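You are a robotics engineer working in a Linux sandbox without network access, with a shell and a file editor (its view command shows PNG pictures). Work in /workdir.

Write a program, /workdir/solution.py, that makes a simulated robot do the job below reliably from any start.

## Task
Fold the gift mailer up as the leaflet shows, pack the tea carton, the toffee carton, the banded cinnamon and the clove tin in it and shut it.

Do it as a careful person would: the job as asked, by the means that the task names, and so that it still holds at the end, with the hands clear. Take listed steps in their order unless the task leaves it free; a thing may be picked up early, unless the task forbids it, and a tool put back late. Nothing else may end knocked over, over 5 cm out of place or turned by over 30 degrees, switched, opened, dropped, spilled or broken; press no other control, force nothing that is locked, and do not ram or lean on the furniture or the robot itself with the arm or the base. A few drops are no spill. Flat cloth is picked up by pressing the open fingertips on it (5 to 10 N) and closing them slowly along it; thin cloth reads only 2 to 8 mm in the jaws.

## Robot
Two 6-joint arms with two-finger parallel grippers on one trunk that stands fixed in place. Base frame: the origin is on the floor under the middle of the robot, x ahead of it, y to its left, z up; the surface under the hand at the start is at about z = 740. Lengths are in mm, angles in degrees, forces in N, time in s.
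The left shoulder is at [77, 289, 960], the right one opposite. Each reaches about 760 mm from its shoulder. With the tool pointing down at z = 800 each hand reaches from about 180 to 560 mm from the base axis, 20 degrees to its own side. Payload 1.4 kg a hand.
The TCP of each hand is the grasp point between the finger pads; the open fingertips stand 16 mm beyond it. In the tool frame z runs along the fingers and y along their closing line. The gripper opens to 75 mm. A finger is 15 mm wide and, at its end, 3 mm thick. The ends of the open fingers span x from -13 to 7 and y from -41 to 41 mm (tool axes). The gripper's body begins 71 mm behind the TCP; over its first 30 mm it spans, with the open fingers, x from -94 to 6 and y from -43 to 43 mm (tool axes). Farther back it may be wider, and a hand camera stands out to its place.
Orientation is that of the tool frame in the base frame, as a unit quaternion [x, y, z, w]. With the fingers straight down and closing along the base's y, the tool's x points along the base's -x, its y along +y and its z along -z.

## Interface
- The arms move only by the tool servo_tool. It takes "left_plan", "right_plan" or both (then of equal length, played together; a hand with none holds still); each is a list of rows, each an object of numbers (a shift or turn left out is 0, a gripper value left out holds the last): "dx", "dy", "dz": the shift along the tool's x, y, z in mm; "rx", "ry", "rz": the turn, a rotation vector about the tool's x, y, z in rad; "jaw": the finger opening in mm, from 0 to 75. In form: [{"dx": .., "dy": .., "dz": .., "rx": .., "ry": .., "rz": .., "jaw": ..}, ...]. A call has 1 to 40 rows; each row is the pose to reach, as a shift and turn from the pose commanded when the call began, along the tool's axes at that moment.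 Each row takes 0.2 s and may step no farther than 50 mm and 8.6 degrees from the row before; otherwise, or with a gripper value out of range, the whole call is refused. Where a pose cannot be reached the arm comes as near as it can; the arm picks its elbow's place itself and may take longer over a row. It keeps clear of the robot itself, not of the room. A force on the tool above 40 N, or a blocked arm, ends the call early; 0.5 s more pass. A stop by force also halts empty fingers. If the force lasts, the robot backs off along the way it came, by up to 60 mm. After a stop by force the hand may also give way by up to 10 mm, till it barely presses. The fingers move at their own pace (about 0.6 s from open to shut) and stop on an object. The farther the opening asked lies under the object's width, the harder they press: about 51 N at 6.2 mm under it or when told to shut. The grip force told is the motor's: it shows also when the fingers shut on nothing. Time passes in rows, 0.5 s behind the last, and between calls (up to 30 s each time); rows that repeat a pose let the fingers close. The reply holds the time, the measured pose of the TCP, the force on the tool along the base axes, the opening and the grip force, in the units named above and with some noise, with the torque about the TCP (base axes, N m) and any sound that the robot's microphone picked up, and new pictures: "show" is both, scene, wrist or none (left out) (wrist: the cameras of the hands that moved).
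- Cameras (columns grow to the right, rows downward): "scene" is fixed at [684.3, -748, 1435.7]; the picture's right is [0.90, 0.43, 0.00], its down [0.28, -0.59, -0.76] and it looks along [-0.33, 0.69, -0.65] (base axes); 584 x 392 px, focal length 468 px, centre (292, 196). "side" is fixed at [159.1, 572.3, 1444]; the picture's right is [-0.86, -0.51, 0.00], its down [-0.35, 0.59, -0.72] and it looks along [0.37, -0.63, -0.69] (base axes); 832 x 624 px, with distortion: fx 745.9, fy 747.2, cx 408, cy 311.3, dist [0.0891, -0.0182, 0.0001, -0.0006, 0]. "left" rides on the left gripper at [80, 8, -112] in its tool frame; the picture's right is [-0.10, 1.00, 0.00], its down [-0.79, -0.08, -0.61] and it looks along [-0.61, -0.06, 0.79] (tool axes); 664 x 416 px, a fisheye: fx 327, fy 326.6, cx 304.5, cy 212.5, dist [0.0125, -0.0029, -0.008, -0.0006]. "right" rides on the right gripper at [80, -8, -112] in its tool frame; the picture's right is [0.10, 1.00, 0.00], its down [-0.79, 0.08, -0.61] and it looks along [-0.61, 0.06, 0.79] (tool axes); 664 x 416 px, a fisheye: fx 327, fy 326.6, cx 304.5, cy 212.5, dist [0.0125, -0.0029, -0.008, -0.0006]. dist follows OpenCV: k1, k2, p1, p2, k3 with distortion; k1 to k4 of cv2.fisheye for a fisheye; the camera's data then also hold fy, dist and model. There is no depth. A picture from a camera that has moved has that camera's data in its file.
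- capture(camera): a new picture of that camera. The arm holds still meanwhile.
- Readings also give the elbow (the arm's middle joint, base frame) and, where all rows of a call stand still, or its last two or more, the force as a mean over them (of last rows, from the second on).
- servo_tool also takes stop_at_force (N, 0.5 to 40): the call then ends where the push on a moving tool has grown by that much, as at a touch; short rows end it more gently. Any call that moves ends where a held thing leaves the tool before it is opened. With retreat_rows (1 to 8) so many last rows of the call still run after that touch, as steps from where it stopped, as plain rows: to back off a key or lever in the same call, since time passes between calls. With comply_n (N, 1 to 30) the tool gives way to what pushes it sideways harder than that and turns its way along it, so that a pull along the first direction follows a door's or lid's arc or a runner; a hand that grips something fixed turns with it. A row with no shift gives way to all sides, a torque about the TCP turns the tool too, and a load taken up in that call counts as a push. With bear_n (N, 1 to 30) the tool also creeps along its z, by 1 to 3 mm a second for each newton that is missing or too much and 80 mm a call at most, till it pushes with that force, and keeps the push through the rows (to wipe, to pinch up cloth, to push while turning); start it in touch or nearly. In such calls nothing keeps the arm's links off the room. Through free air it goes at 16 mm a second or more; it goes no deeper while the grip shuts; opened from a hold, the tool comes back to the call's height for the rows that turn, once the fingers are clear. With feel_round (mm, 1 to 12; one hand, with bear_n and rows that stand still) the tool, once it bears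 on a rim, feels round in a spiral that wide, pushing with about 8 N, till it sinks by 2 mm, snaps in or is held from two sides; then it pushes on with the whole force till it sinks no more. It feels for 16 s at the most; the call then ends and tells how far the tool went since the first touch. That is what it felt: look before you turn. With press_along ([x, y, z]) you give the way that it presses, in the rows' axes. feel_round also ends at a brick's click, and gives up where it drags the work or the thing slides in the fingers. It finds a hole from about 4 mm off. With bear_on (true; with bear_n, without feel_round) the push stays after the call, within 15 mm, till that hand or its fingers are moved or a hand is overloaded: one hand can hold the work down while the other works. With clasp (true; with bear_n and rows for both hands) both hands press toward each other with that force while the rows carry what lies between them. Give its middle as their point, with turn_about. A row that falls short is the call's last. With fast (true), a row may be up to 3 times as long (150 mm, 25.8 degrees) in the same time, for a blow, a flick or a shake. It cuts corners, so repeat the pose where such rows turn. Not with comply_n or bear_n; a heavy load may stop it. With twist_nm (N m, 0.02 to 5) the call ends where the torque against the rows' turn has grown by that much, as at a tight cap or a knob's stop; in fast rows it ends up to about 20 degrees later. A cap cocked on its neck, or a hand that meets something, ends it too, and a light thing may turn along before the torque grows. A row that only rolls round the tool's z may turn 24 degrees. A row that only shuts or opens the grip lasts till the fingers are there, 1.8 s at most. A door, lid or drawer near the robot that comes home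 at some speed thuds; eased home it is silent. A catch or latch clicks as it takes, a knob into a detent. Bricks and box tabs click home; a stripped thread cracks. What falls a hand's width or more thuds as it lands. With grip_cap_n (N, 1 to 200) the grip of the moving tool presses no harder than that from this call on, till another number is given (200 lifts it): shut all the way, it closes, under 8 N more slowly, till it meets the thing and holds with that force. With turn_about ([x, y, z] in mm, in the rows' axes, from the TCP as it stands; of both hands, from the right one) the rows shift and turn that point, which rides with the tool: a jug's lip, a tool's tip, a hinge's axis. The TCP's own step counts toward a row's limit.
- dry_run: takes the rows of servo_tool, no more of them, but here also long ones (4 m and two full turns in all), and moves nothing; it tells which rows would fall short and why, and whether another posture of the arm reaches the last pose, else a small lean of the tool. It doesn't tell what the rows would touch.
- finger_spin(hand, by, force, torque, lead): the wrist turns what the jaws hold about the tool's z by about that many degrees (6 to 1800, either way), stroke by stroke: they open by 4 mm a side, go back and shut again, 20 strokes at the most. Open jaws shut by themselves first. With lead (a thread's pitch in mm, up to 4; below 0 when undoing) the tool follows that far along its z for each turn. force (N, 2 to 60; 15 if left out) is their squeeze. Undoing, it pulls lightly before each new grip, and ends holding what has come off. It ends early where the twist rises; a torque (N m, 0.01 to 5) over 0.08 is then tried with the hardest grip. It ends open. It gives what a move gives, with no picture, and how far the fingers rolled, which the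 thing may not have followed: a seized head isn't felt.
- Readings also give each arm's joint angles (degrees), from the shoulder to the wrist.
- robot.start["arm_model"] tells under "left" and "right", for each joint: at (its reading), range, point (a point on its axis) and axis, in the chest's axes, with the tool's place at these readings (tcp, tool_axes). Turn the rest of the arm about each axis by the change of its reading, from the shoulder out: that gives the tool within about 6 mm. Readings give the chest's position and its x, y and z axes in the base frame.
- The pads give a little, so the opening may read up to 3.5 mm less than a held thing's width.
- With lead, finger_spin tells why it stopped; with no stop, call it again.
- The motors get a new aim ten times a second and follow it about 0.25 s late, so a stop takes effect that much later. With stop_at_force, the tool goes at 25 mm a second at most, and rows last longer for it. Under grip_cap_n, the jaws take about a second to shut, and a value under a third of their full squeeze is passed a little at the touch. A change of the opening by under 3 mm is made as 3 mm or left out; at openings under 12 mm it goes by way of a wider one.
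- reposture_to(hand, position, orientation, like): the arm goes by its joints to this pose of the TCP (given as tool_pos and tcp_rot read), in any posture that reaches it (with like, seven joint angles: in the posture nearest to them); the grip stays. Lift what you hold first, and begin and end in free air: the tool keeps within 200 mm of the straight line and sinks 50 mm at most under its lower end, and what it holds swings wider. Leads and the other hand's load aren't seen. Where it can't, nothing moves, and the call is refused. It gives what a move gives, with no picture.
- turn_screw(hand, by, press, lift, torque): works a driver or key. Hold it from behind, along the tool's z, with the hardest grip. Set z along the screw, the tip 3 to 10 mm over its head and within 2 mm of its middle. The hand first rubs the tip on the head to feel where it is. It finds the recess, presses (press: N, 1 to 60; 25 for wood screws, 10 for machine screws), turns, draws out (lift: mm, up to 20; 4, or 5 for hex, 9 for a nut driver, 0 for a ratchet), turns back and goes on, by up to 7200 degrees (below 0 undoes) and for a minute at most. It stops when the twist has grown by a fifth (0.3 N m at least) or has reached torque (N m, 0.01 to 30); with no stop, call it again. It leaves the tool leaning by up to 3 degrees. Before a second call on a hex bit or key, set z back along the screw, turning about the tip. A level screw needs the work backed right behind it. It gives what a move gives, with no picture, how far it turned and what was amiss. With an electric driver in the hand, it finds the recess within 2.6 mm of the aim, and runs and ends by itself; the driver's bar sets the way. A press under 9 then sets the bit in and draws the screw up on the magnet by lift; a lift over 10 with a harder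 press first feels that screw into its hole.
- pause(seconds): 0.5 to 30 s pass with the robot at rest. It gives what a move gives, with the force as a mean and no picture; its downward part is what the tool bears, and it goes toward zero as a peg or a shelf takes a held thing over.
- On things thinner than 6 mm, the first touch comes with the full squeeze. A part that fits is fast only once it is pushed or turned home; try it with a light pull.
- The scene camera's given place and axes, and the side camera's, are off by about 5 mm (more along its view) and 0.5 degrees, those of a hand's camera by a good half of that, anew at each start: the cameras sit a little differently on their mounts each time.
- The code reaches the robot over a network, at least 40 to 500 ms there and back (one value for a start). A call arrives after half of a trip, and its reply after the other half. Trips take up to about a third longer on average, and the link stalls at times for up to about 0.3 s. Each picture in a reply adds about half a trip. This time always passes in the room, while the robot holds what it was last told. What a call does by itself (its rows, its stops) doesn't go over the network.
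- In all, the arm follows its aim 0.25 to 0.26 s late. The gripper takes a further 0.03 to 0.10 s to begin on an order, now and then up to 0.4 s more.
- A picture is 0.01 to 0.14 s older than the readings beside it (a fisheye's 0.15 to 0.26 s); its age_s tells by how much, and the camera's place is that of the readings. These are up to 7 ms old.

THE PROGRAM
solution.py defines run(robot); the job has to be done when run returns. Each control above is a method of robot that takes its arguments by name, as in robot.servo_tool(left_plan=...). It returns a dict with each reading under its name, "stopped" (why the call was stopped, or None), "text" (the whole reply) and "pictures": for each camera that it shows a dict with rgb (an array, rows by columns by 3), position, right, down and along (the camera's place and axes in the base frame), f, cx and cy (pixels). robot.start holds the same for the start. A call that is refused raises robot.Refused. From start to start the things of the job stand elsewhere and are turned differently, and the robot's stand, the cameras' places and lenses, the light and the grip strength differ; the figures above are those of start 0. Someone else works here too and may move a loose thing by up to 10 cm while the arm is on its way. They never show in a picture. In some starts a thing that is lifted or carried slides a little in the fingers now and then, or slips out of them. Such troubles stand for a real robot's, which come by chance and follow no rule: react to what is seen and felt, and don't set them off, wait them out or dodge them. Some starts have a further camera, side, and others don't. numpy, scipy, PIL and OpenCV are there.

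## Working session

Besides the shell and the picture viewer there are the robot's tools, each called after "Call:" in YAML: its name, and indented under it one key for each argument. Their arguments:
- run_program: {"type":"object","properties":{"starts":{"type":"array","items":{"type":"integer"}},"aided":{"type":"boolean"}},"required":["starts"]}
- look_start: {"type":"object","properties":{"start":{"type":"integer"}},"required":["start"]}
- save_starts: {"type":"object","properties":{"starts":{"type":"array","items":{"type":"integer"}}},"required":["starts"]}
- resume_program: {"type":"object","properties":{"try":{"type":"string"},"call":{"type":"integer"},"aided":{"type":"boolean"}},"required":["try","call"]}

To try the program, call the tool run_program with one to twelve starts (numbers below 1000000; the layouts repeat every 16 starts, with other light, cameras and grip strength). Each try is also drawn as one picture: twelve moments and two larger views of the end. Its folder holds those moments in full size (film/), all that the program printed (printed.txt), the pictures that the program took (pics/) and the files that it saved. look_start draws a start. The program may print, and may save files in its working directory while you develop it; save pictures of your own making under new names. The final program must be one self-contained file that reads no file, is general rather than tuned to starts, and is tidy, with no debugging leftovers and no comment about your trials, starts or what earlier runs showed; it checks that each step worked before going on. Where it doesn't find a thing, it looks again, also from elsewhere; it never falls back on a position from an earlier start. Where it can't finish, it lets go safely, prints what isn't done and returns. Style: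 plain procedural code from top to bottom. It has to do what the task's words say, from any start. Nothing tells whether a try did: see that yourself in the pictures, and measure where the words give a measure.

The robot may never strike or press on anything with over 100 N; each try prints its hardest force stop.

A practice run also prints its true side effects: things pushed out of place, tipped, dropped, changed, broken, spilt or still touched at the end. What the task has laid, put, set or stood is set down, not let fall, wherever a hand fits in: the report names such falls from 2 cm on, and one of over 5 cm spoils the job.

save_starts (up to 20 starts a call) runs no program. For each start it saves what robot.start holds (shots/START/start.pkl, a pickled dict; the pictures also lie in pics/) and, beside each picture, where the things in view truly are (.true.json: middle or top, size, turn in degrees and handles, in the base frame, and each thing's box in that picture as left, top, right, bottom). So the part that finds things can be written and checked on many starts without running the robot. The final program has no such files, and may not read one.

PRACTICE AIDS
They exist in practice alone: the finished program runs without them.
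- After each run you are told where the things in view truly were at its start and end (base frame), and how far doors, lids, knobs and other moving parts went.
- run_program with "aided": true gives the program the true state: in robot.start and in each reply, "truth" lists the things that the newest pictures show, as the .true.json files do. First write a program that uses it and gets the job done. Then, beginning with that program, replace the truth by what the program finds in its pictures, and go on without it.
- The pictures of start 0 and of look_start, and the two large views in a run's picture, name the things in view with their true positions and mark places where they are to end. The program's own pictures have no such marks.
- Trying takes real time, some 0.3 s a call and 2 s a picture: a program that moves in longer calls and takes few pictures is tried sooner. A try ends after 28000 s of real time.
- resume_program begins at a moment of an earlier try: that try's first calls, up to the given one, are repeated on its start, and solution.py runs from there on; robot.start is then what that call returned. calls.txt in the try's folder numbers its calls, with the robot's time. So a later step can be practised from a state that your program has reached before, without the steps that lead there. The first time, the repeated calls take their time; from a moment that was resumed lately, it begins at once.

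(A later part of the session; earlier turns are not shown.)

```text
truly, at the end (base frame, mm): gift mailer middle [391.0, -9.0, 741.0], turned -86.0 degrees; tea carton middle [399.0, -17.0, 753.0], turned 5.0 degrees; gift mailer inside top [395.0, -9.0, 743.0], turned -86.0 degrees; toffee carton middle [391.0, 44.0, 752.0], turned 5.0 degrees; banded cinnamon middle [398.0, -70.0, 752.0], turned 5.0 degrees; clove tin middle [406.0, -16.0, 772.0], turned -89.0 degrees; gift mailer right wall top middle [398.0, -109.0, 805.0], turned to 89.8 degrees (shut 90.0, open 0.0); gift mailer left wall top middle [383.0, 91.0, 805.0], turned to 85.6 degrees (shut 90.0, open 0.0); gift mailer right front ear middle [366.0, -111.0, 772.0], turned to 89.5 degrees (shut 90.0, open 0.0); gift mailer right outer wall middle [398.0, -112.0, 773.0], turned to 89.6 degrees (shut 90.0, open 0.0); gift mailer left outer wall middle [383.0, 94.0, 773.0], turned to 89.6 degrees (shut 90.0, open 0.0); gift mailer right lid wing middle [398.0, -99.0, 779.0], turned to 93.4 degrees (shut 90.0, open 0.0); gift mailer right inner wall middle [398.0, -105.0, 774.0], turned to 89.5 degrees (shut 90.0, open 0.0); gift mailer left lid wing middle [385.0, 81.0, 779.0], turned to 93.7 degrees (shut 90.0, open 0.0); gift mailer left front ear middle [352.0, 88.0, 772.0], turned to 89.5 degrees (shut 90.0, open 0.0); gift mailer left inner wall middle [384.0, 87.0, 774.0], turned to 93.8 degrees (shut 90.0, open 0.0)
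truly, parts that move: gift mailer left outer wall turns from 90 (shut) to 0 (open) degrees: -0 at the start, -0.8 to 90.4 on the way, 89.6 at the end; gift mailer left wall top turns from 90 (shut) to 0 (open) degrees: 0 at the start, -5.4 to 98.9 on the way, 85.6 at the end; gift mailer left back ear turns from 90 (shut) to 0 (open) degrees: 0 at the start, -16.8 to 145 on the way, 89.5 at the end; gift mailer left inner wall turns from 90 (shut) to 0 (open) degrees: 0 at the start, 0 to 110 on the way, 93.8 at the end; gift mailer left front ear turns from 90 (shut) to 0 (open) degrees: -0 at the start, -9.1 to 155.8 on the way, 89.5 at the end; gift mailer left lid wing turns from 90 (shut) to 0 (open) degrees: 0 at the start, 0 to 157.2 on the way, 93.7 at the end; gift mailer back wall turns from 90 (shut) to 0 (open) degrees: -0 at the start, -0.1 to 150 on the way, 91.2 at the end; gift mailer front wall turns from 90 (shut) to 0 (open) degrees: 0 at the start, 0 to 139.4 on the way, 89.2 at the end
done

start 70: the program ran to its end; ended at 1373 s after 567 calls; force stops 0; side effects: none; picture: runs/092_start70/film.png
truly, at the start (base frame, mm): gift mailer middle [573.0, -241.0, 741.0], turned 106.0 degrees; tea carton middle [610.0, 124.0, 750.0], turned 88.0 degrees; gift mailer inside top [569.0, -242.0, 743.0], turned 106.0 degrees; toffee carton middle [339.0, 155.0, 749.0], turned -32.0 degrees; banded cinnamon middle [322.0, -471.0, 749.0], turned 111.0 degrees; clove tin middle [409.0, -537.0, 749.0], turned 78.0 degrees; gift mailer tuck flap middle [325.0, -310.0, 741.0], turned to -0.0 degrees (shut 90.0, open 0.0); gift mailer lid middle [405.0, -288.0, 741.0], turned to -0.0 degrees (shut 90.0, open 0.0); gift mailer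 left lid wing middle [435.0, -399.0, 741.0], turned to 0.0 degrees (shut 90.0, open 0.0); gift mailer right lid wing middle [374.0, -177.0, 741.0], turned to 0.0 degrees (shut 90.0, open 0.0); gift mailer back wall middle [488.0, -265.0, 741.0], turned to -0.0 degrees (shut 90.0, open 0.0); gift mailer right back ear middle [456.0, -144.0, 741.0], turned to 0.0 degrees (shut 90.0, open 0.0); gift mailer left back ear middle [523.0, -385.0, 741.0], turned to 0.0 degrees (shut 90.0, open 0.0); gift mailer right inner wall middle [518.0, -44.0, 741.0], turned to 0.0 degrees (shut 90.0, open 0.0); gift mailer right wall top middle [527.0, -78.0, 741.0], turned to 0.0 degrees (shut 90.0, open 0.0); gift mailer right outer wall middle [537.0, -111.0, 741.0], turned to -0.0 degrees (shut 90.0, open 0.0)
truly, at the end (base frame, mm): gift mailer middle [380.0, -3.0, 741.0], turned -90.0 degrees; tea carton middle [381.0, -10.0, 753.0], turned -178.0 degrees; toffee carton middle [384.0, 52.0, 752.0], turned 0.0 degrees; banded cinnamon middle [387.0, -65.0, 752.0], turned 180.0 degrees; clove tin middle [398.0, -9.0, 772.0], turned 68.0 degrees; gift mailer right wall top middle [379.0, -103.0, 805.0], turned to 83.6 degrees (shut 90.0, open 0.0); gift mailer left wall top middle [380.0, 97.0, 805.0], turned to 83.6 degrees (shut 90.0, open 0.0); gift mailer right outer wall middle [379.0, -106.0, 773.0], turned to 89.6 degrees (shut 90.0, open 0.0); gift mailer right lid wing middle [379.0, -93.0, 781.0], turned to 93.9 degrees (shut 90.0, open 0.0); gift mailer right front ear middle [347.0, -103.0, 772.0], turned to 89.5 degrees (shut 90.0, open 0.0); gift mailer right inner wall middle [379.0, -99.0, 774.0], turned to 95.7 degrees (shut 90.0, open 0.0); gift mailer left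 outer wall middle [380.0, 101.0, 773.0], turned to 89.6 degrees (shut 90.0, open 0.0); gift mailer left lid wing middle [380.0, 88.0, 781.0], turned to 92.8 degrees (shut 90.0, open 0.0); gift mailer left front ear middle [349.0, 97.0, 772.0], turned to 89.5 degrees (shut 90.0, open 0.0); gift mailer left inner wall middle [380.0, 94.0, 774.0], turned to 95.7 degrees (shut 90.0, open 0.0); gift mailer right back ear middle [410.0, -103.0, 771.0], turned to 89.5 degrees (shut 90.0, open 0.0)
truly, parts that move: gift mailer tuck flap turns from 90 (shut) to 0 (open) degrees: -0 at the start, -0 to 135.5 on the way, 90.4 at the end; gift mailer lid turns from 90 (shut) to 0 (open) degrees: -0 at the start, -1.5 to 91.5 on the way, 89.2 at the end; gift mailer left lid wing turns from 90 (shut) to 0 (open) degrees: 0 at the start, 0 to 155.8 on the way, 92.8 at the end; gift mailer right lid wing turns from 90 (shut) to 0 (open) degrees: 0 at the start, 0 to 157.6 on the way, 93.9 at the end; gift mailer back wall turns from 90 (shut) to 0 (open) degrees: -0 at the start, -0.1 to 149.7 on the way, 90.9 at the end; gift mailer right back ear turns from 90 (shut) to 0 (open) degrees: 0 at the start, -34.2 to 146 on the way, 89.5 at the end; gift mailer left back ear turns from 90 (shut) to 0 (open) degrees: 0 at the start, -16.1 to 147.3 on the way, 89.5 at the end; gift mailer right inner wall turns from 90 (shut) to 0 (open) degrees: 0 at the start, 0 to 109.4 on the way, 95.7 at the end
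done

start 71: the program ran to its end; ended at 1219 s after 535 calls; force stops 0; side effects: none; picture: runs/092_start71/film.png
truly, at the start (base frame, mm): gift mailer middle [339.0, 65.0, 741.0], turned -71.0 degrees; tea carton middle [547.0, 317.0, 750.0], turned -1.0 degrees; gift mailer inside top [343.0, 67.0, 743.0], turned -71.0 degrees; toffee carton middle [419.0, 434.0, 749.0], turned -57.0 degrees; banded cinnamon middle [393.0, -352.0, 749.0], turned -138.0 degrees; clove tin middle [589.0, -178.0, 749.0], turned 63.0 degrees; gift mailer left outer wall middle [295.0, 193.0, 741.0], turned to -0.0 degrees (shut 90.0, open 0.0); gift mailer left wall top middle [284.0, 226.0, 741.0], turned to 0.0 degrees (shut 90.0, open 0.0); gift mailer left front ear middle [217.0, 156.0, 741.0], turned to -0.0 degrees (shut 90.0, open 0.0); gift mailer left inner wall middle [273.0, 259.0, 741.0], turned to 0.0 degrees (shut 90.0, open 0.0); gift mailer left back ear middle [381.0, 212.0, 741.0], turned to 0.0 degrees (shut 90.0, open 0.0); gift mailer front wall middle [256.0, 37.0, 741.0], turned to 0.0 degrees (shut 90.0, open 0.0); gift mailer back wall middle [422.0, 94.0, 741.0], turned to -0.0 degrees (shut 90.0, open 0.0); gift mailer left lid wing middle [467.0, 231.0, 741.0], turned to 0.0 degrees (shut 90.0, open 0.0); gift mailer lid middle [504.0, 122.0, 741.0], turned to -0.0 degrees (shut 90.0, open 0.0); gift mailer right outer wall middle [383.0, -62.0, 741.0], turned to -0.0 degrees (shut 90.0, open 0.0)
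truly, at the end (base frame, mm): gift mailer middle [403.0, -11.0, 741.0], turned -92.0 degrees; tea carton middle [409.0, -20.0, 753.0], turned -2.0 degrees; toffee carton middle [408.0, 41.0, 752.0], turned -3.0 degrees; banded cinnamon middle [406.0, -73.0, 752.0], turned 179.0 degrees; clove tin middle [414.0, -18.0, 772.0], turned 88.0 degrees; gift mailer right wall top middle [399.0, -111.0, 805.0], turned to 87.2 degrees (shut 90.0, open 0.0); gift mailer left wall top middle [407.0, 89.0, 805.0], turned to 89.9 degrees (shut 90.0, open 0.0); gift mailer right lid wing middle [399.0, -102.0, 782.0], turned to 91.2 degrees (shut 90.0, open 0.0); gift mailer right outer wall middle [399.0, -114.0, 773.0], turned to 89.6 degrees (shut 90.0, open 0.0); gift mailer right inner wall middle [399.0, -107.0, 774.0], turned to 92.1 degrees (shut 90.0, open 0.0); gift mailer left front ear middle [376.0, 90.0, 772.0], turned to 89.5 degrees (shut 90.0, open 0.0); gift mailer left lid wing middle [407.0, 79.0, 782.0], turned to 94.1 degrees (shut 90.0, open 0.0); gift mailer left outer wall middle [407.0, 93.0, 773.0], turned to 89.6 degrees (shut 90.0, open 0.0); gift mailer left inner wall middle [407.0, 85.0, 774.0], turned to 89.4 degrees (shut 90.0, open 0.0); gift mailer left back ear middle [438.0, 88.0, 771.0], turned to 89.5 degrees (shut 90.0, open 0.0); gift mailer lid middle [404.0, -11.0, 805.0], turned to 88.0 degrees (shut 90.0, open 0.0)
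truly, parts that move: gift mailer left outer wall turns from 90 (shut) to 0 (open) degrees: -0 at the start, -0.4 to 90.5 on the way, 89.6 at the end; gift mailer left wall top turns from 90 (shut) to 0 (open) degrees: 0 at the start, -5.5 to 99 on the way, 89.9 at the end; gift mailer left front ear turns from 90 (shut) to 0 (open) degrees: -0 at the start, -9 to 156.3 on the way, 89.5 at the end; gift mailer left inner wall turns from 90 (shut) to 0 (open) degrees: 0 at the start, -0.2 to 110.5 on the way, 89.4 at the end; gift mailer left back ear turns from 90 (shut) to 0 (open) degrees: 0 at the start, -19.5 to 151.2 on the way, 89.5 at the end; gift mailer front wall turns from 90 (shut) to 0 (open) degrees: 0 at the start, 0 to 139.3 on the way, 89.4 at the end; gift mailer back wall turns from 90 (shut) to 0 (open) degrees: -0 at the start, -0.1 to 151.5 on the way, 91 at the end; gift mailer left lid wing turns from 90 (shut) to 0 (open) degrees: 0 at the start, 0 to 157.9 on the way, 94.1 at the end
done

start 72: the program ran to its end; ended at 1371 s after 540 calls; force stops 0; side effects: none; picture: runs/092_start72/film.png
truly, at the start (base frame, mm): gift mailer middle [328.0, -11.0, 741.0], turned -110.0 degrees; tea carton middle [238.0, 322.0, 750.0], turned 132.0 degrees; gift mailer inside top [331.0, -12.0, 743.0], turned -110.0 degrees; toffee carton middle [463.0, 426.0, 749.0], turned 165.0 degrees; banded cinnamon middle [317.0, -309.0, 749.0], turned 25.0 degrees; clove tin middle [328.0, -389.0, 749.0], turned -161.0 degrees; gift mailer left front ear middle [289.0, 136.0, 741.0], turned to -0.0 degrees (shut 90.0, open 0.0); gift mailer left outer wall middle [374.0, 116.0, 741.0], turned to -0.0 degrees (shut 90.0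, open 0.0); gift mailer left wall top middle [385.0, 149.0, 741.0], turned to 0.0 degrees (shut 90.0, open 0.0); gift mailer left inner wall middle [397.0, 181.0, 741.0], turned to 0.0 degrees (shut 90.0, open 0.0); gift mailer front wall middle [245.0, 19.0, 741.0], turned to 0.0 degrees (shut 90.0, open 0.0); gift mailer left back ear middle [452.0, 77.0, 741.0], turned to 0.0 degrees (shut 90.0, open 0.0); gift mailer right outer wall middle [282.0, -138.0, 741.0], turned to -0.0 degrees (shut 90.0, open 0.0); gift mailer right wall top middle [270.0, -171.0, 741.0], turned to 0.0 degrees (shut 90.0, open 0.0); gift mailer right back ear middle [367.0, -158.0, 741.0], turned to 0.0 degrees (shut 90.0, open 0.0); gift mailer right inner wall middle [258.0, -203.0, 741.0], turned to 0.0 degrees (shut 90.0, open 0.0)
truly, at the end (base frame, mm): gift mailer middle [395.0, 3.0, 741.0], turned -93.0 degrees; tea carton middle [396.0, -7.0, 753.0], turned 177.0 degrees; gift mailer inside top [399.0, 3.0, 743.0], turned -93.0 degrees; toffee carton middle [401.0, 58.0, 752.0], turned 178.0 degrees; banded cinnamon middle [396.0, -58.0, 752.0], turned -3.0 degrees; clove tin middle [406.0, -5.0, 772.0], turned 151.0 degrees; gift mailer right wall top middle [390.0, -97.0, 805.0], turned to 89.2 degrees (shut 90.0, open 0.0); gift mailer left wall top middle [399.0, 103.0, 805.0], turned to 85.9 degrees (shut 90.0, open 0.0); gift mailer right outer wall middle [390.0, -100.0, 773.0], turned to 89.6 degrees (shut 90.0, open 0.0); gift mailer right lid wing middle [391.0, -87.0, 781.0], turned to 94.1 degrees (shut 90.0, open 0.0); gift mailer right front ear middle [358.0, -96.0, 772.0], turned to 89.5 degrees (shut 90.0, open 0.0); gift mailer right inner wall middle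 [390.0, -93.0, 774.0], turned to 90.2 degrees (shut 90.0, open 0.0); gift mailer left front ear middle [368.0, 104.0, 772.0], turned to 89.5 degrees (shut 90.0, open 0.0); gift mailer left lid wing middle [399.0, 95.0, 781.0], turned to 89.1 degrees (shut 90.0, open 0.0); gift mailer left outer wall middle [400.0, 106.0, 773.0], turned to 89.6 degrees (shut 90.0, open 0.0); gift mailer right back ear middle [421.0, -98.0, 771.0], turned to 89.5 degrees (shut 90.0, open 0.0)
truly, parts that move: gift mailer left front ear turns from 90 (shut) to 0 (open) degrees: -0 at the start, -11.9 to 155.9 on the way, 89.5 at the end; gift mailer left outer wall turns from 90 (shut) to 0 (open) degrees: -0 at the start, -0.2 to 90.5 on the way, 89.6 at the end; gift mailer left wall top turns from 90 (shut) to 0 (open) degrees: 0 at the start, -5.5 to 98.4 on the way, 85.9 at the end; gift mailer left inner wall turns from 90 (shut) to 0 (open) degrees: 0 at the start, -0.1 to 109.9 on the way, 93.5 at the end; gift mailer front wall turns from 90 (shut) to 0 (open) degrees: 0 at the start, 0 to 140.7 on the way, 89.4 at the end; gift mailer left back ear turns from 90 (shut) to 0 (open) degrees: 0 at the start, -22.5 to 146.7 on the way, 89.5 at the end; gift mailer right outer wall turns from 90 (shut) to 0 (open) degrees: -0 at the start, -0.2 to 90.4 on the way, 89.6 at the end; gift mailer right wall top turns from 90 (shut) to 0 (open) degrees: 0 at the start, -0.1 to 97.9 on the way, 89.2 at the end
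trouble: the fingers slipped off the front wall
done

start 73: the program ran to its end; ended at 1361 s after 574 calls; force stops 2, the hardest at 40 N; side effects: none; picture: runs/092_start73/film.png
truly, at the start (base frame, mm): gift mailer middle [247.0, -82.0, 741.0], turned -94.0 degrees; tea carton middle [313.0, 345.0, 750.0], turned 81.0 degrees; gift mailer inside top [251.0, -82.0, 743.0], turned -94.0 degrees; toffee carton middle [308.0, 219.0, 749.0], turned 25.0 degrees; banded cinnamon middle [482.0, -303.0, 749.0], turned -121.0 degrees; clove tin middle [382.0, -392.0, 749.0], turned -144.0 degrees; gift mailer left outer wall middle [257.0, 53.0, 741.0], turned to -0.0 degrees (shut 90.0, open 0.0); gift mailer left wall top middle [259.0, 88.0, 741.0], turned to 0.0 degrees (shut 90.0, open 0.0); gift mailer left inner wall middle [262.0, 122.0, 741.0], turned to 0.0 degrees (shut 90.0, open 0.0); gift mailer left back ear middle [342.0, 36.0, 741.0], turned to 0.0 degrees (shut 90.0, open 0.0); gift mailer left front ear middle [170.0, 49.0, 741.0], turned to -0.0 degrees (shut 90.0, open 0.0); gift mailer right back ear middle [324.0, -213.0, 741.0], turned to 0.0 degrees (shut 90.0, open 0.0); gift mailer left lid wing middle [430.0, 20.0, 741.0], turned to 0.0 degrees (shut 90.0, open 0.0); gift mailer right wall top middle [234.0, -251.0, 741.0], turned to 0.0 degrees (shut 90.0, open 0.0); gift mailer back wall middle [335.0, -88.0, 741.0], turned to -0.0 degrees (shut 90.0, open 0.0); gift mailer right outer wall middle [237.0, -216.0, 741.0], turned to -0.0 degrees (shut 90.0, open 0.0)
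truly, at the end (base frame, mm): gift mailer middle [379.0, -6.0, 741.0], turned -89.0 degrees; tea carton middle [385.0, -15.0, 753.0], turned 2.0 degrees; gift mailer inside top [383.0, -6.0, 743.0], turned -89.0 degrees; toffee carton middle [380.0, 48.0, 752.0], turned 1.0 degrees; banded cinnamon middle [382.0, -70.0, 752.0], turned -177.0 degrees; clove tin middle [391.0, -14.0, 772.0], turned -61.0 degrees; gift mailer right wall top middle [380.0, -107.0, 805.0], turned to 89.7 degrees (shut 90.0, open 0.0); gift mailer left wall top middle [377.0, 94.0, 805.0], turned to 89.4 degrees (shut 90.0, open 0.0); gift mailer right outer wall middle [380.0, -110.0, 773.0], turned to 89.6 degrees (shut 90.0, open 0.0); gift mailer right lid wing middle [381.0, -97.0, 780.0], turned to 93.8 degrees (shut 90.0, open 0.0); gift mailer right inner wall middle [380.0, -103.0, 774.0], turned to 89.7 degrees (shut 90.0, open 0.0); gift mailer left outer wall middle [377.0, 97.0, 773.0], turned to 89.6 degrees (shut 90.0, open 0.0); gift mailer left lid wing middle [378.0, 86.0, 780.0], turned to 89.3 degrees (shut 90.0, open 0.0); gift mailer left front ear middle [345.0, 93.0, 772.0], turned to 89.5 degrees (shut 90.0, open 0.0); gift mailer left inner wall middle [377.0, 90.0, 774.0], turned to 89.9 degrees (shut 90.0, open 0.0); gift mailer right back ear middle [411.0, -106.0, 771.0], turned to 89.5 degrees (shut 90.0, open 0.0)
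truly, parts that move: gift mailer left outer wall turns from 90 (shut) to 0 (open) degrees: -0 at the start, -0.8 to 90.5 on the way, 89.6 at the end; gift mailer left wall top turns from 90 (shut) to 0 (open) degrees: 0 at the start, -5.4 to 98.2 on the way, 89.4 at the end; gift mailer left inner wall turns from 90 (shut) to 0 (open) degrees: 0 at the start, 0 to 109.7 on the way, 89.9 at the end; gift mailer left back ear turns from 90 (shut) to 0 (open) degrees: 0 at the start, -20.6 to 150.5 on the way, 89.5 at the end; gift mailer left front ear turns from 90 (shut) to 0 (open) degrees: -0 at the start, -10.4 to 155.7 on the way, 89.5 at the end; gift mailer right back ear turns from 90 (shut) to 0 (open) degrees: 0 at the start, -42.8 to 152.3 on the way, 89.5 at the end; gift mailer left lid wing turns from 90 (shut) to 0 (open) degrees: 0 at the start, 0 to 158.3 on the way, 89.3 at the end; gift mailer right wall top turns from 90 (shut) to 0 (open) degrees: 0 at the start, -0.1 to 98.8 on the way, 89.7 at the end
done

start 76: the program ran to its end; ended at 1380 s after 518 calls; force stops 0; side effects: none; picture: runs/092_start76/film.png
truly, at the start (base frame, mm): gift mailer middle [465.0, 66.0, 741.0], turned -108.0 degrees; tea carton middle [321.0, 214.0, 750.0], turned 174.0 degrees; gift mailer inside top [469.0, 65.0, 743.0], turned -108.0 degrees; toffee carton middle [457.0, 351.0, 749.0], turned -58.0 degrees; banded cinnamon middle [714.0, -328.0, 749.0], turned 122.0 degrees; clove tin middle [404.0, -321.0, 749.0], turned -129.0 degrees; gift mailer front wall middle [382.0, 93.0, 741.0], turned to 0.0 degrees (shut 90.0, open 0.0); gift mailer left front ear middle [421.0, 212.0, 741.0], turned to -0.0 degrees (shut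 90.0, open 0.0); gift mailer right inner wall middle [403.0, -128.0, 741.0], turned to 0.0 degrees (shut 90.0, open 0.0); gift mailer right front ear middle [345.0, -26.0, 741.0], turned to -0.0 degrees (shut 90.0, open 0.0); gift mailer right wall top middle [414.0, -95.0, 741.0], turned to 0.0 degrees (shut 90.0, open 0.0); gift mailer right outer wall middle [424.0, -62.0, 741.0], turned to -0.0 degrees (shut 90.0, open 0.0); gift mailer left outer wall middle [506.0, 195.0, 741.0], turned to -0.0 degrees (shut 90.0, open 0.0); gift mailer left wall top middle [517.0, 228.0, 741.0], turned to 0.0 degrees (shut 90.0, open 0.0); gift mailer right back ear middle [510.0, -79.0, 741.0], turned to 0.0 degrees (shut 90.0, open 0.0); gift mailer left inner wall middle [527.0, 261.0, 741.0], turned to 0.0 degrees (shut 90.0, open 0.0)
truly, at the end (base frame, mm): gift mailer middle [395.0, 5.0, 741.0], turned -90.0 degrees; tea carton middle [398.0, -4.0, 753.0], turned -179.0 degrees; toffee carton middle [397.0, 60.0, 752.0], turned 0.0 degrees; clove tin middle [412.0, -2.0, 772.0], turned 132.0 degrees; gift mailer left wall top middle [395.0, 105.0, 805.0], turned to 90.2 degrees (shut 90.0, open 0.0); gift mailer right wall top middle [396.0, -95.0, 805.0], turned to 82.8 degrees (shut 90.0, open 0.0); gift mailer left outer wall middle [395.0, 108.0, 773.0], turned to 89.6 degrees (shut 90.0, open 0.0); gift mailer left lid wing middle [395.0, 95.0, 781.0], turned to 93.5 degrees (shut 90.0, open 0.0); gift mailer left front ear middle [363.0, 105.0, 772.0], turned to 89.5 degrees (shut 90.0, open 0.0); gift mailer left inner wall middle [395.0, 101.0, 774.0], turned to 89.1 degrees (shut 90.0, open 0.0); gift mailer right lid wing middle [396.0, -87.0, 781.0],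 turned to 90.4 degrees (shut 90.0, open 0.0); gift mailer right outer wall middle [396.0, -99.0, 773.0], turned to 89.6 degrees (shut 90.0, open 0.0); gift mailer right front ear middle [364.0, -95.0, 772.0], turned to 89.5 degrees (shut 90.0, open 0.0); gift mailer right inner wall middle [396.0, -92.0, 774.0], turned to 96.5 degrees (shut 90.0, open 0.0); gift mailer left back ear middle [426.0, 105.0, 771.0], turned to 89.5 degrees (shut 90.0, open 0.0); gift mailer lid middle [396.0, 5.0, 804.0], turned to 89.2 degrees (shut 90.0, open 0.0)
truly, parts that move: gift mailer front wall turns from 90 (shut) to 0 (open) degrees: 0 at the start, 0 to 139.7 on the way, 89.4 at the end; gift mailer left front ear turns from 90 (shut) to 0 (open) degrees: -0 at the start, -9.8 to 156.2 on the way, 89.5 at the end; gift mailer right inner wall turns from 90 (shut) to 0 (open) degrees: 0 at the start, -0.2 to 110 on the way, 96.5 at the end; gift mailer right front ear turns from 90 (shut) to 0 (open) degrees: -0 at the start, -9.8 to 155.7 on the way, 89.5 at the end; gift mailer right wall top turns from 90 (shut) to 0 (open) degrees: 0 at the start, -1.1 to 98.3 on the way, 82.8 at the end; gift mailer right outer wall turns from 90 (shut) to 0 (open) degrees: -0 at the start, -0.1 to 90.4 on the way, 89.6 at the end; gift mailer left outer wall turns from 90 (shut) to 0 (open) degrees: -0 at the start, -0.3 to 90.5 on the way, 89.6 at the end; gift mailer left wall top turns from 90 (shut) to 0 (open) degrees: 0 at the start, -5.5 to 98.3 on the way, 90.2 at the end
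done

start 77: the program ran to its end; ended at 1316 s after 589 calls; force stops 0; side effects: none; picture: runs/092_start77/film.png
truly, at the start (base frame, mm): gift mailer middle [307.0, -25.0, 741.0], turned -60.0 degrees; tea carton middle [235.0, 311.0, 750.0], turned -104.0 degrees; gift mailer inside top [310.0, -23.0, 743.0], turned -60.0 degrees; toffee carton middle [422.0, 292.0, 749.0], turned -119.0 degrees; banded cinnamon middle [360.0, -445.0, 749.0], turned 122.0 degrees; clove tin middle [253.0, -290.0, 749.0], turned -156.0 degrees; gift mailer left back ear middle [318.0, 127.0, 741.0], turned to 0.0 degrees (shut 90.0, open 0.0); gift mailer back wall middle [383.0, 20.0, 741.0], turned to -0.0 degrees (shut 90.0, open 0.0); gift mailer left outer wall middle [238.0, 91.0, 741.0], turned to -0.0 degrees (shut 90.0, open 0.0); gift mailer left lid wing middle [399.0, 163.0, 741.0], turned to 0.0 degrees (shut 90.0, open 0.0); gift mailer left wall top middle [221.0, 122.0, 741.0], turned to 0.0 degrees (shut 90.0, open 0.0); gift mailer lid middle [457.0, 64.0, 741.0], turned to -0.0 degrees (shut 90.0, open 0.0); gift mailer left inner wall middle [203.0, 151.0, 741.0], turned to 0.0 degrees (shut 90.0, open 0.0); gift mailer left front ear middle [169.0, 39.0, 741.0], turned to -0.0 degrees (shut 90.0, open 0.0); gift mailer right front ear middle [296.0, -176.0, 741.0], turned to -0.0 degrees (shut 90.0, open 0.0); gift mailer front wall middle [231.0, -69.0, 741.0], turned to 0.0 degrees (shut 90.0, open 0.0)
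truly, at the end (base frame, mm): gift mailer middle [401.0, 4.0, 741.0], turned -88.0 degrees; tea carton middle [405.0, -3.0, 753.0], turned -179.0 degrees; gift mailer inside top [405.0, 4.0, 743.0], turned -88.0 degrees; toffee carton middle [401.0, 60.0, 752.0], turned -179.0 degrees; banded cinnamon middle [406.0, -57.0, 752.0], turned -176.0 degrees; gift mailer right wall top middle [404.0, -96.0, 805.0], turned to 85.4 degrees (shut 90.0, open 0.0); gift mailer left wall top middle [398.0, 104.0, 804.0], turned to 93.0 degrees (shut 90.0, open 0.0); gift mailer right lid wing middle [403.0, -86.0, 784.0], turned to 94.5 degrees (shut 90.0, open 0.0); gift mailer left lid wing middle [397.0, 94.0, 784.0], turned to 94.5 degrees (shut 90.0, open 0.0); gift mailer right front ear middle [372.0, -97.0, 772.0], turned to 89.5 degrees (shut 90.0, open 0.0); gift mailer right outer wall middle [404.0, -99.0, 773.0], turned to 89.6 degrees (shut 90.0, open 0.0); gift mailer left outer wall middle [398.0, 108.0, 773.0], turned to 89.6 degrees (shut 90.0, open 0.0); gift mailer right inner wall middle [404.0, -92.0, 774.0], turned to 93.9 degrees (shut 90.0, open 0.0); gift mailer left inner wall middle [398.0, 101.0, 773.0], turned to 86.4 degrees (shut 90.0, open 0.0); gift mailer left back ear middle [429.0, 105.0, 771.0], turned to 89.5 degrees (shut 90.0, open 0.0); gift mailer right back ear middle [435.0, -95.0, 771.0], turned to 89.5 degrees (shut 90.0, open 0.0)
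truly, parts that move: gift mailer left back ear turns from 90 (shut) to 0 (open) degrees: 0 at the start, -23.5 to 149.2 on the way, 89.5 at the end; gift mailer back wall turns from 90 (shut) to 0 (open) degrees: -0 at the start, -0 to 153.6 on the way, 90.9 at the end; gift mailer left outer wall turns from 90 (shut) to 0 (open) degrees: -0 at the start, -1.1 to 90.4 on the way, 89.6 at the end; gift mailer left lid wing turns from 90 (shut) to 0 (open) degrees: 0 at the start, 0 to 158.5 on the way, 94.5 at the end; gift mailer left wall top turns from 90 (shut) to 0 (open) degrees: 0 at the start, -5.4 to 98.5 on the way, 93 at the end; gift mailer lid turns from 90 (shut) to 0 (open) degrees: -0 at the start, -1.9 to 91.5 on the way, 86.5 at the end; gift mailer left inner wall turns from 90 (shut) to 0 (open) degrees: 0 at the start, 0 to 109.1 on the way, 86.4 at the end; gift mailer left front ear turns from 90 (shut) to 0 (open) degrees: -0 at the start, -11.2 to 156 on the way, 89.5 at the end
done
```

```bash
cd /workdir; ls runs/092_start68; tail -50 runs/092_start68/printed.txt; cat parts/35_goods.py
```

```text
calls.txt
film
film.png
pics
printed.txt
solution.py
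trouble: the banded cinnamon was not gripped
trouble: the banded cinnamon was not gripped
trouble: the banded cinnamon was not gripped
trouble: the banded cinnamon was not gripped
trouble: the banded cinnamon was not gripped
trouble: the banded cinnamon was not gripped
trouble: the banded cinnamon could not be packed
not done: pack goods, turn flaps in, shut


# ---------------------------------------------------------- handling goods

GRIP = np.array([-4, 0, 8])
PITCH = 36
BULGES = np.array([(86, 0, -118), (-94, 43, -86), (-94, -43, -86), (0, 22, 16), (0, -22, 16)])


def holding(pitch=PITCH, roll=0):
    """The tool's axes in those of a good that it grips across its width."""
    return turn(X, roll) @ turn(Y, -pitch) @ TOOL_DOWN


def grip_at(pose, hold, lift=0):
    return pose[:3] + (15 + lift) * Z, turn(Z, pose[3]) @ hold


def leeway(hand, place, rot, point=TIP):
    """How much room a pose leaves to the joints' limits, the trunk and the leaflet."""
    joints, spare = solve(hand, place, rot, point)
    position, rot = forward(hand, joints)[:2]
    bulges = position + BULGES @ rot.T
    return min(spare, np.maximum(bulges[:, 0] - TRUNK, bulges[:, 2] - 925).min(),
               charted(room["clear"], bulges[:3]).min() - 25)


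def choose_grip(hand, name, pose, holds):
    """The good's pose, turned as its symmetry allows, and the first hold within reach."""
    poses = [pose + (0, 0, 0, spin) for spin in range(0, 360, 15 if name == "clove tin" else 180)]
    for hold in holds:
        rooms = [min(leeway(hand, *grip_at(turned, hold, lift), GRIP) for lift in (0, 80))
                 for turned in poses]
        if max(rooms) > 10:
            return poses[np.argmax(rooms)], hold
    return None


def take(robot, hand, name, holds):
    """Look at a good from close above and grip it; its pose and the hold, or None."""
    width = GOODS[name][1]
    for _ in range(3):
        grip = choose_grip(hand, name, room[name], holds)
        if grip is None:
            return None
        pose, hold = grip
        travel(robot, hand, *grip_at(pose, hold, 80), GRIP, jaw=75, settle=2)
        seen = find_good([photograph(robot, hand)], name, pose[2] - TABLE, pose[:3])
        if seen is None:
            return None
        room[name] = seen
        say('seen',name,seen,T.get(name,{}).get('centre'),T.get(name,{}).get('yaw'))
        change = np.r_[seen[:3] - pose[:3], wrap(seen[3] - pose[3], 180) * (name != "clove tin")]
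        pose = pose + change
        if np.abs(change).max() > 20 or leeway(hand, *grip_at(pose, hold), GRIP) < 8:
            continue
        move(robot, hand, grip_at(pose, hold, 24), point=GRIP, step=18, jaw=min(width + 28, 75))
        move(robot, hand, grip_at(pose, hold), point=GRIP, step=5)
        if abs(set_jaws(robot, hand, 0, cap=10) - width) < 6:
            rep('held',hand,GRIP)
            return pose, hold
        rep('missed',hand,GRIP)
        set_jaws(robot, hand, 75)
        move(robot, hand, grip_at(pose, hold, 80), point=GRIP)
    return None


def set_down(robot, hand, name, pose, hold):
    move(robot, hand, grip_at(pose, hold, 16), point=GRIP, step=12, settle=2, patience=0)
    move(robot, hand, grip_at(pose, hold, -1), point=GRIP, step=5, settle=2, patience=0)
    if where(hand, GRIP)[0][2] > grip_at(pose, hold, 16)[0][2]:
        raise Trouble("something lies under the " + name)
    if arms[hand]["width"] < GOODS[name][1] - 12:
        raise Trouble(f"the {name} is no longer in the fingers")
    set_jaws(robot, hand, GOODS[name][1] + 8)
    room[name] = pose
    move(robot, hand, grip_at(pose, hold, 25), point=GRIP, step=10, settle=0)
```

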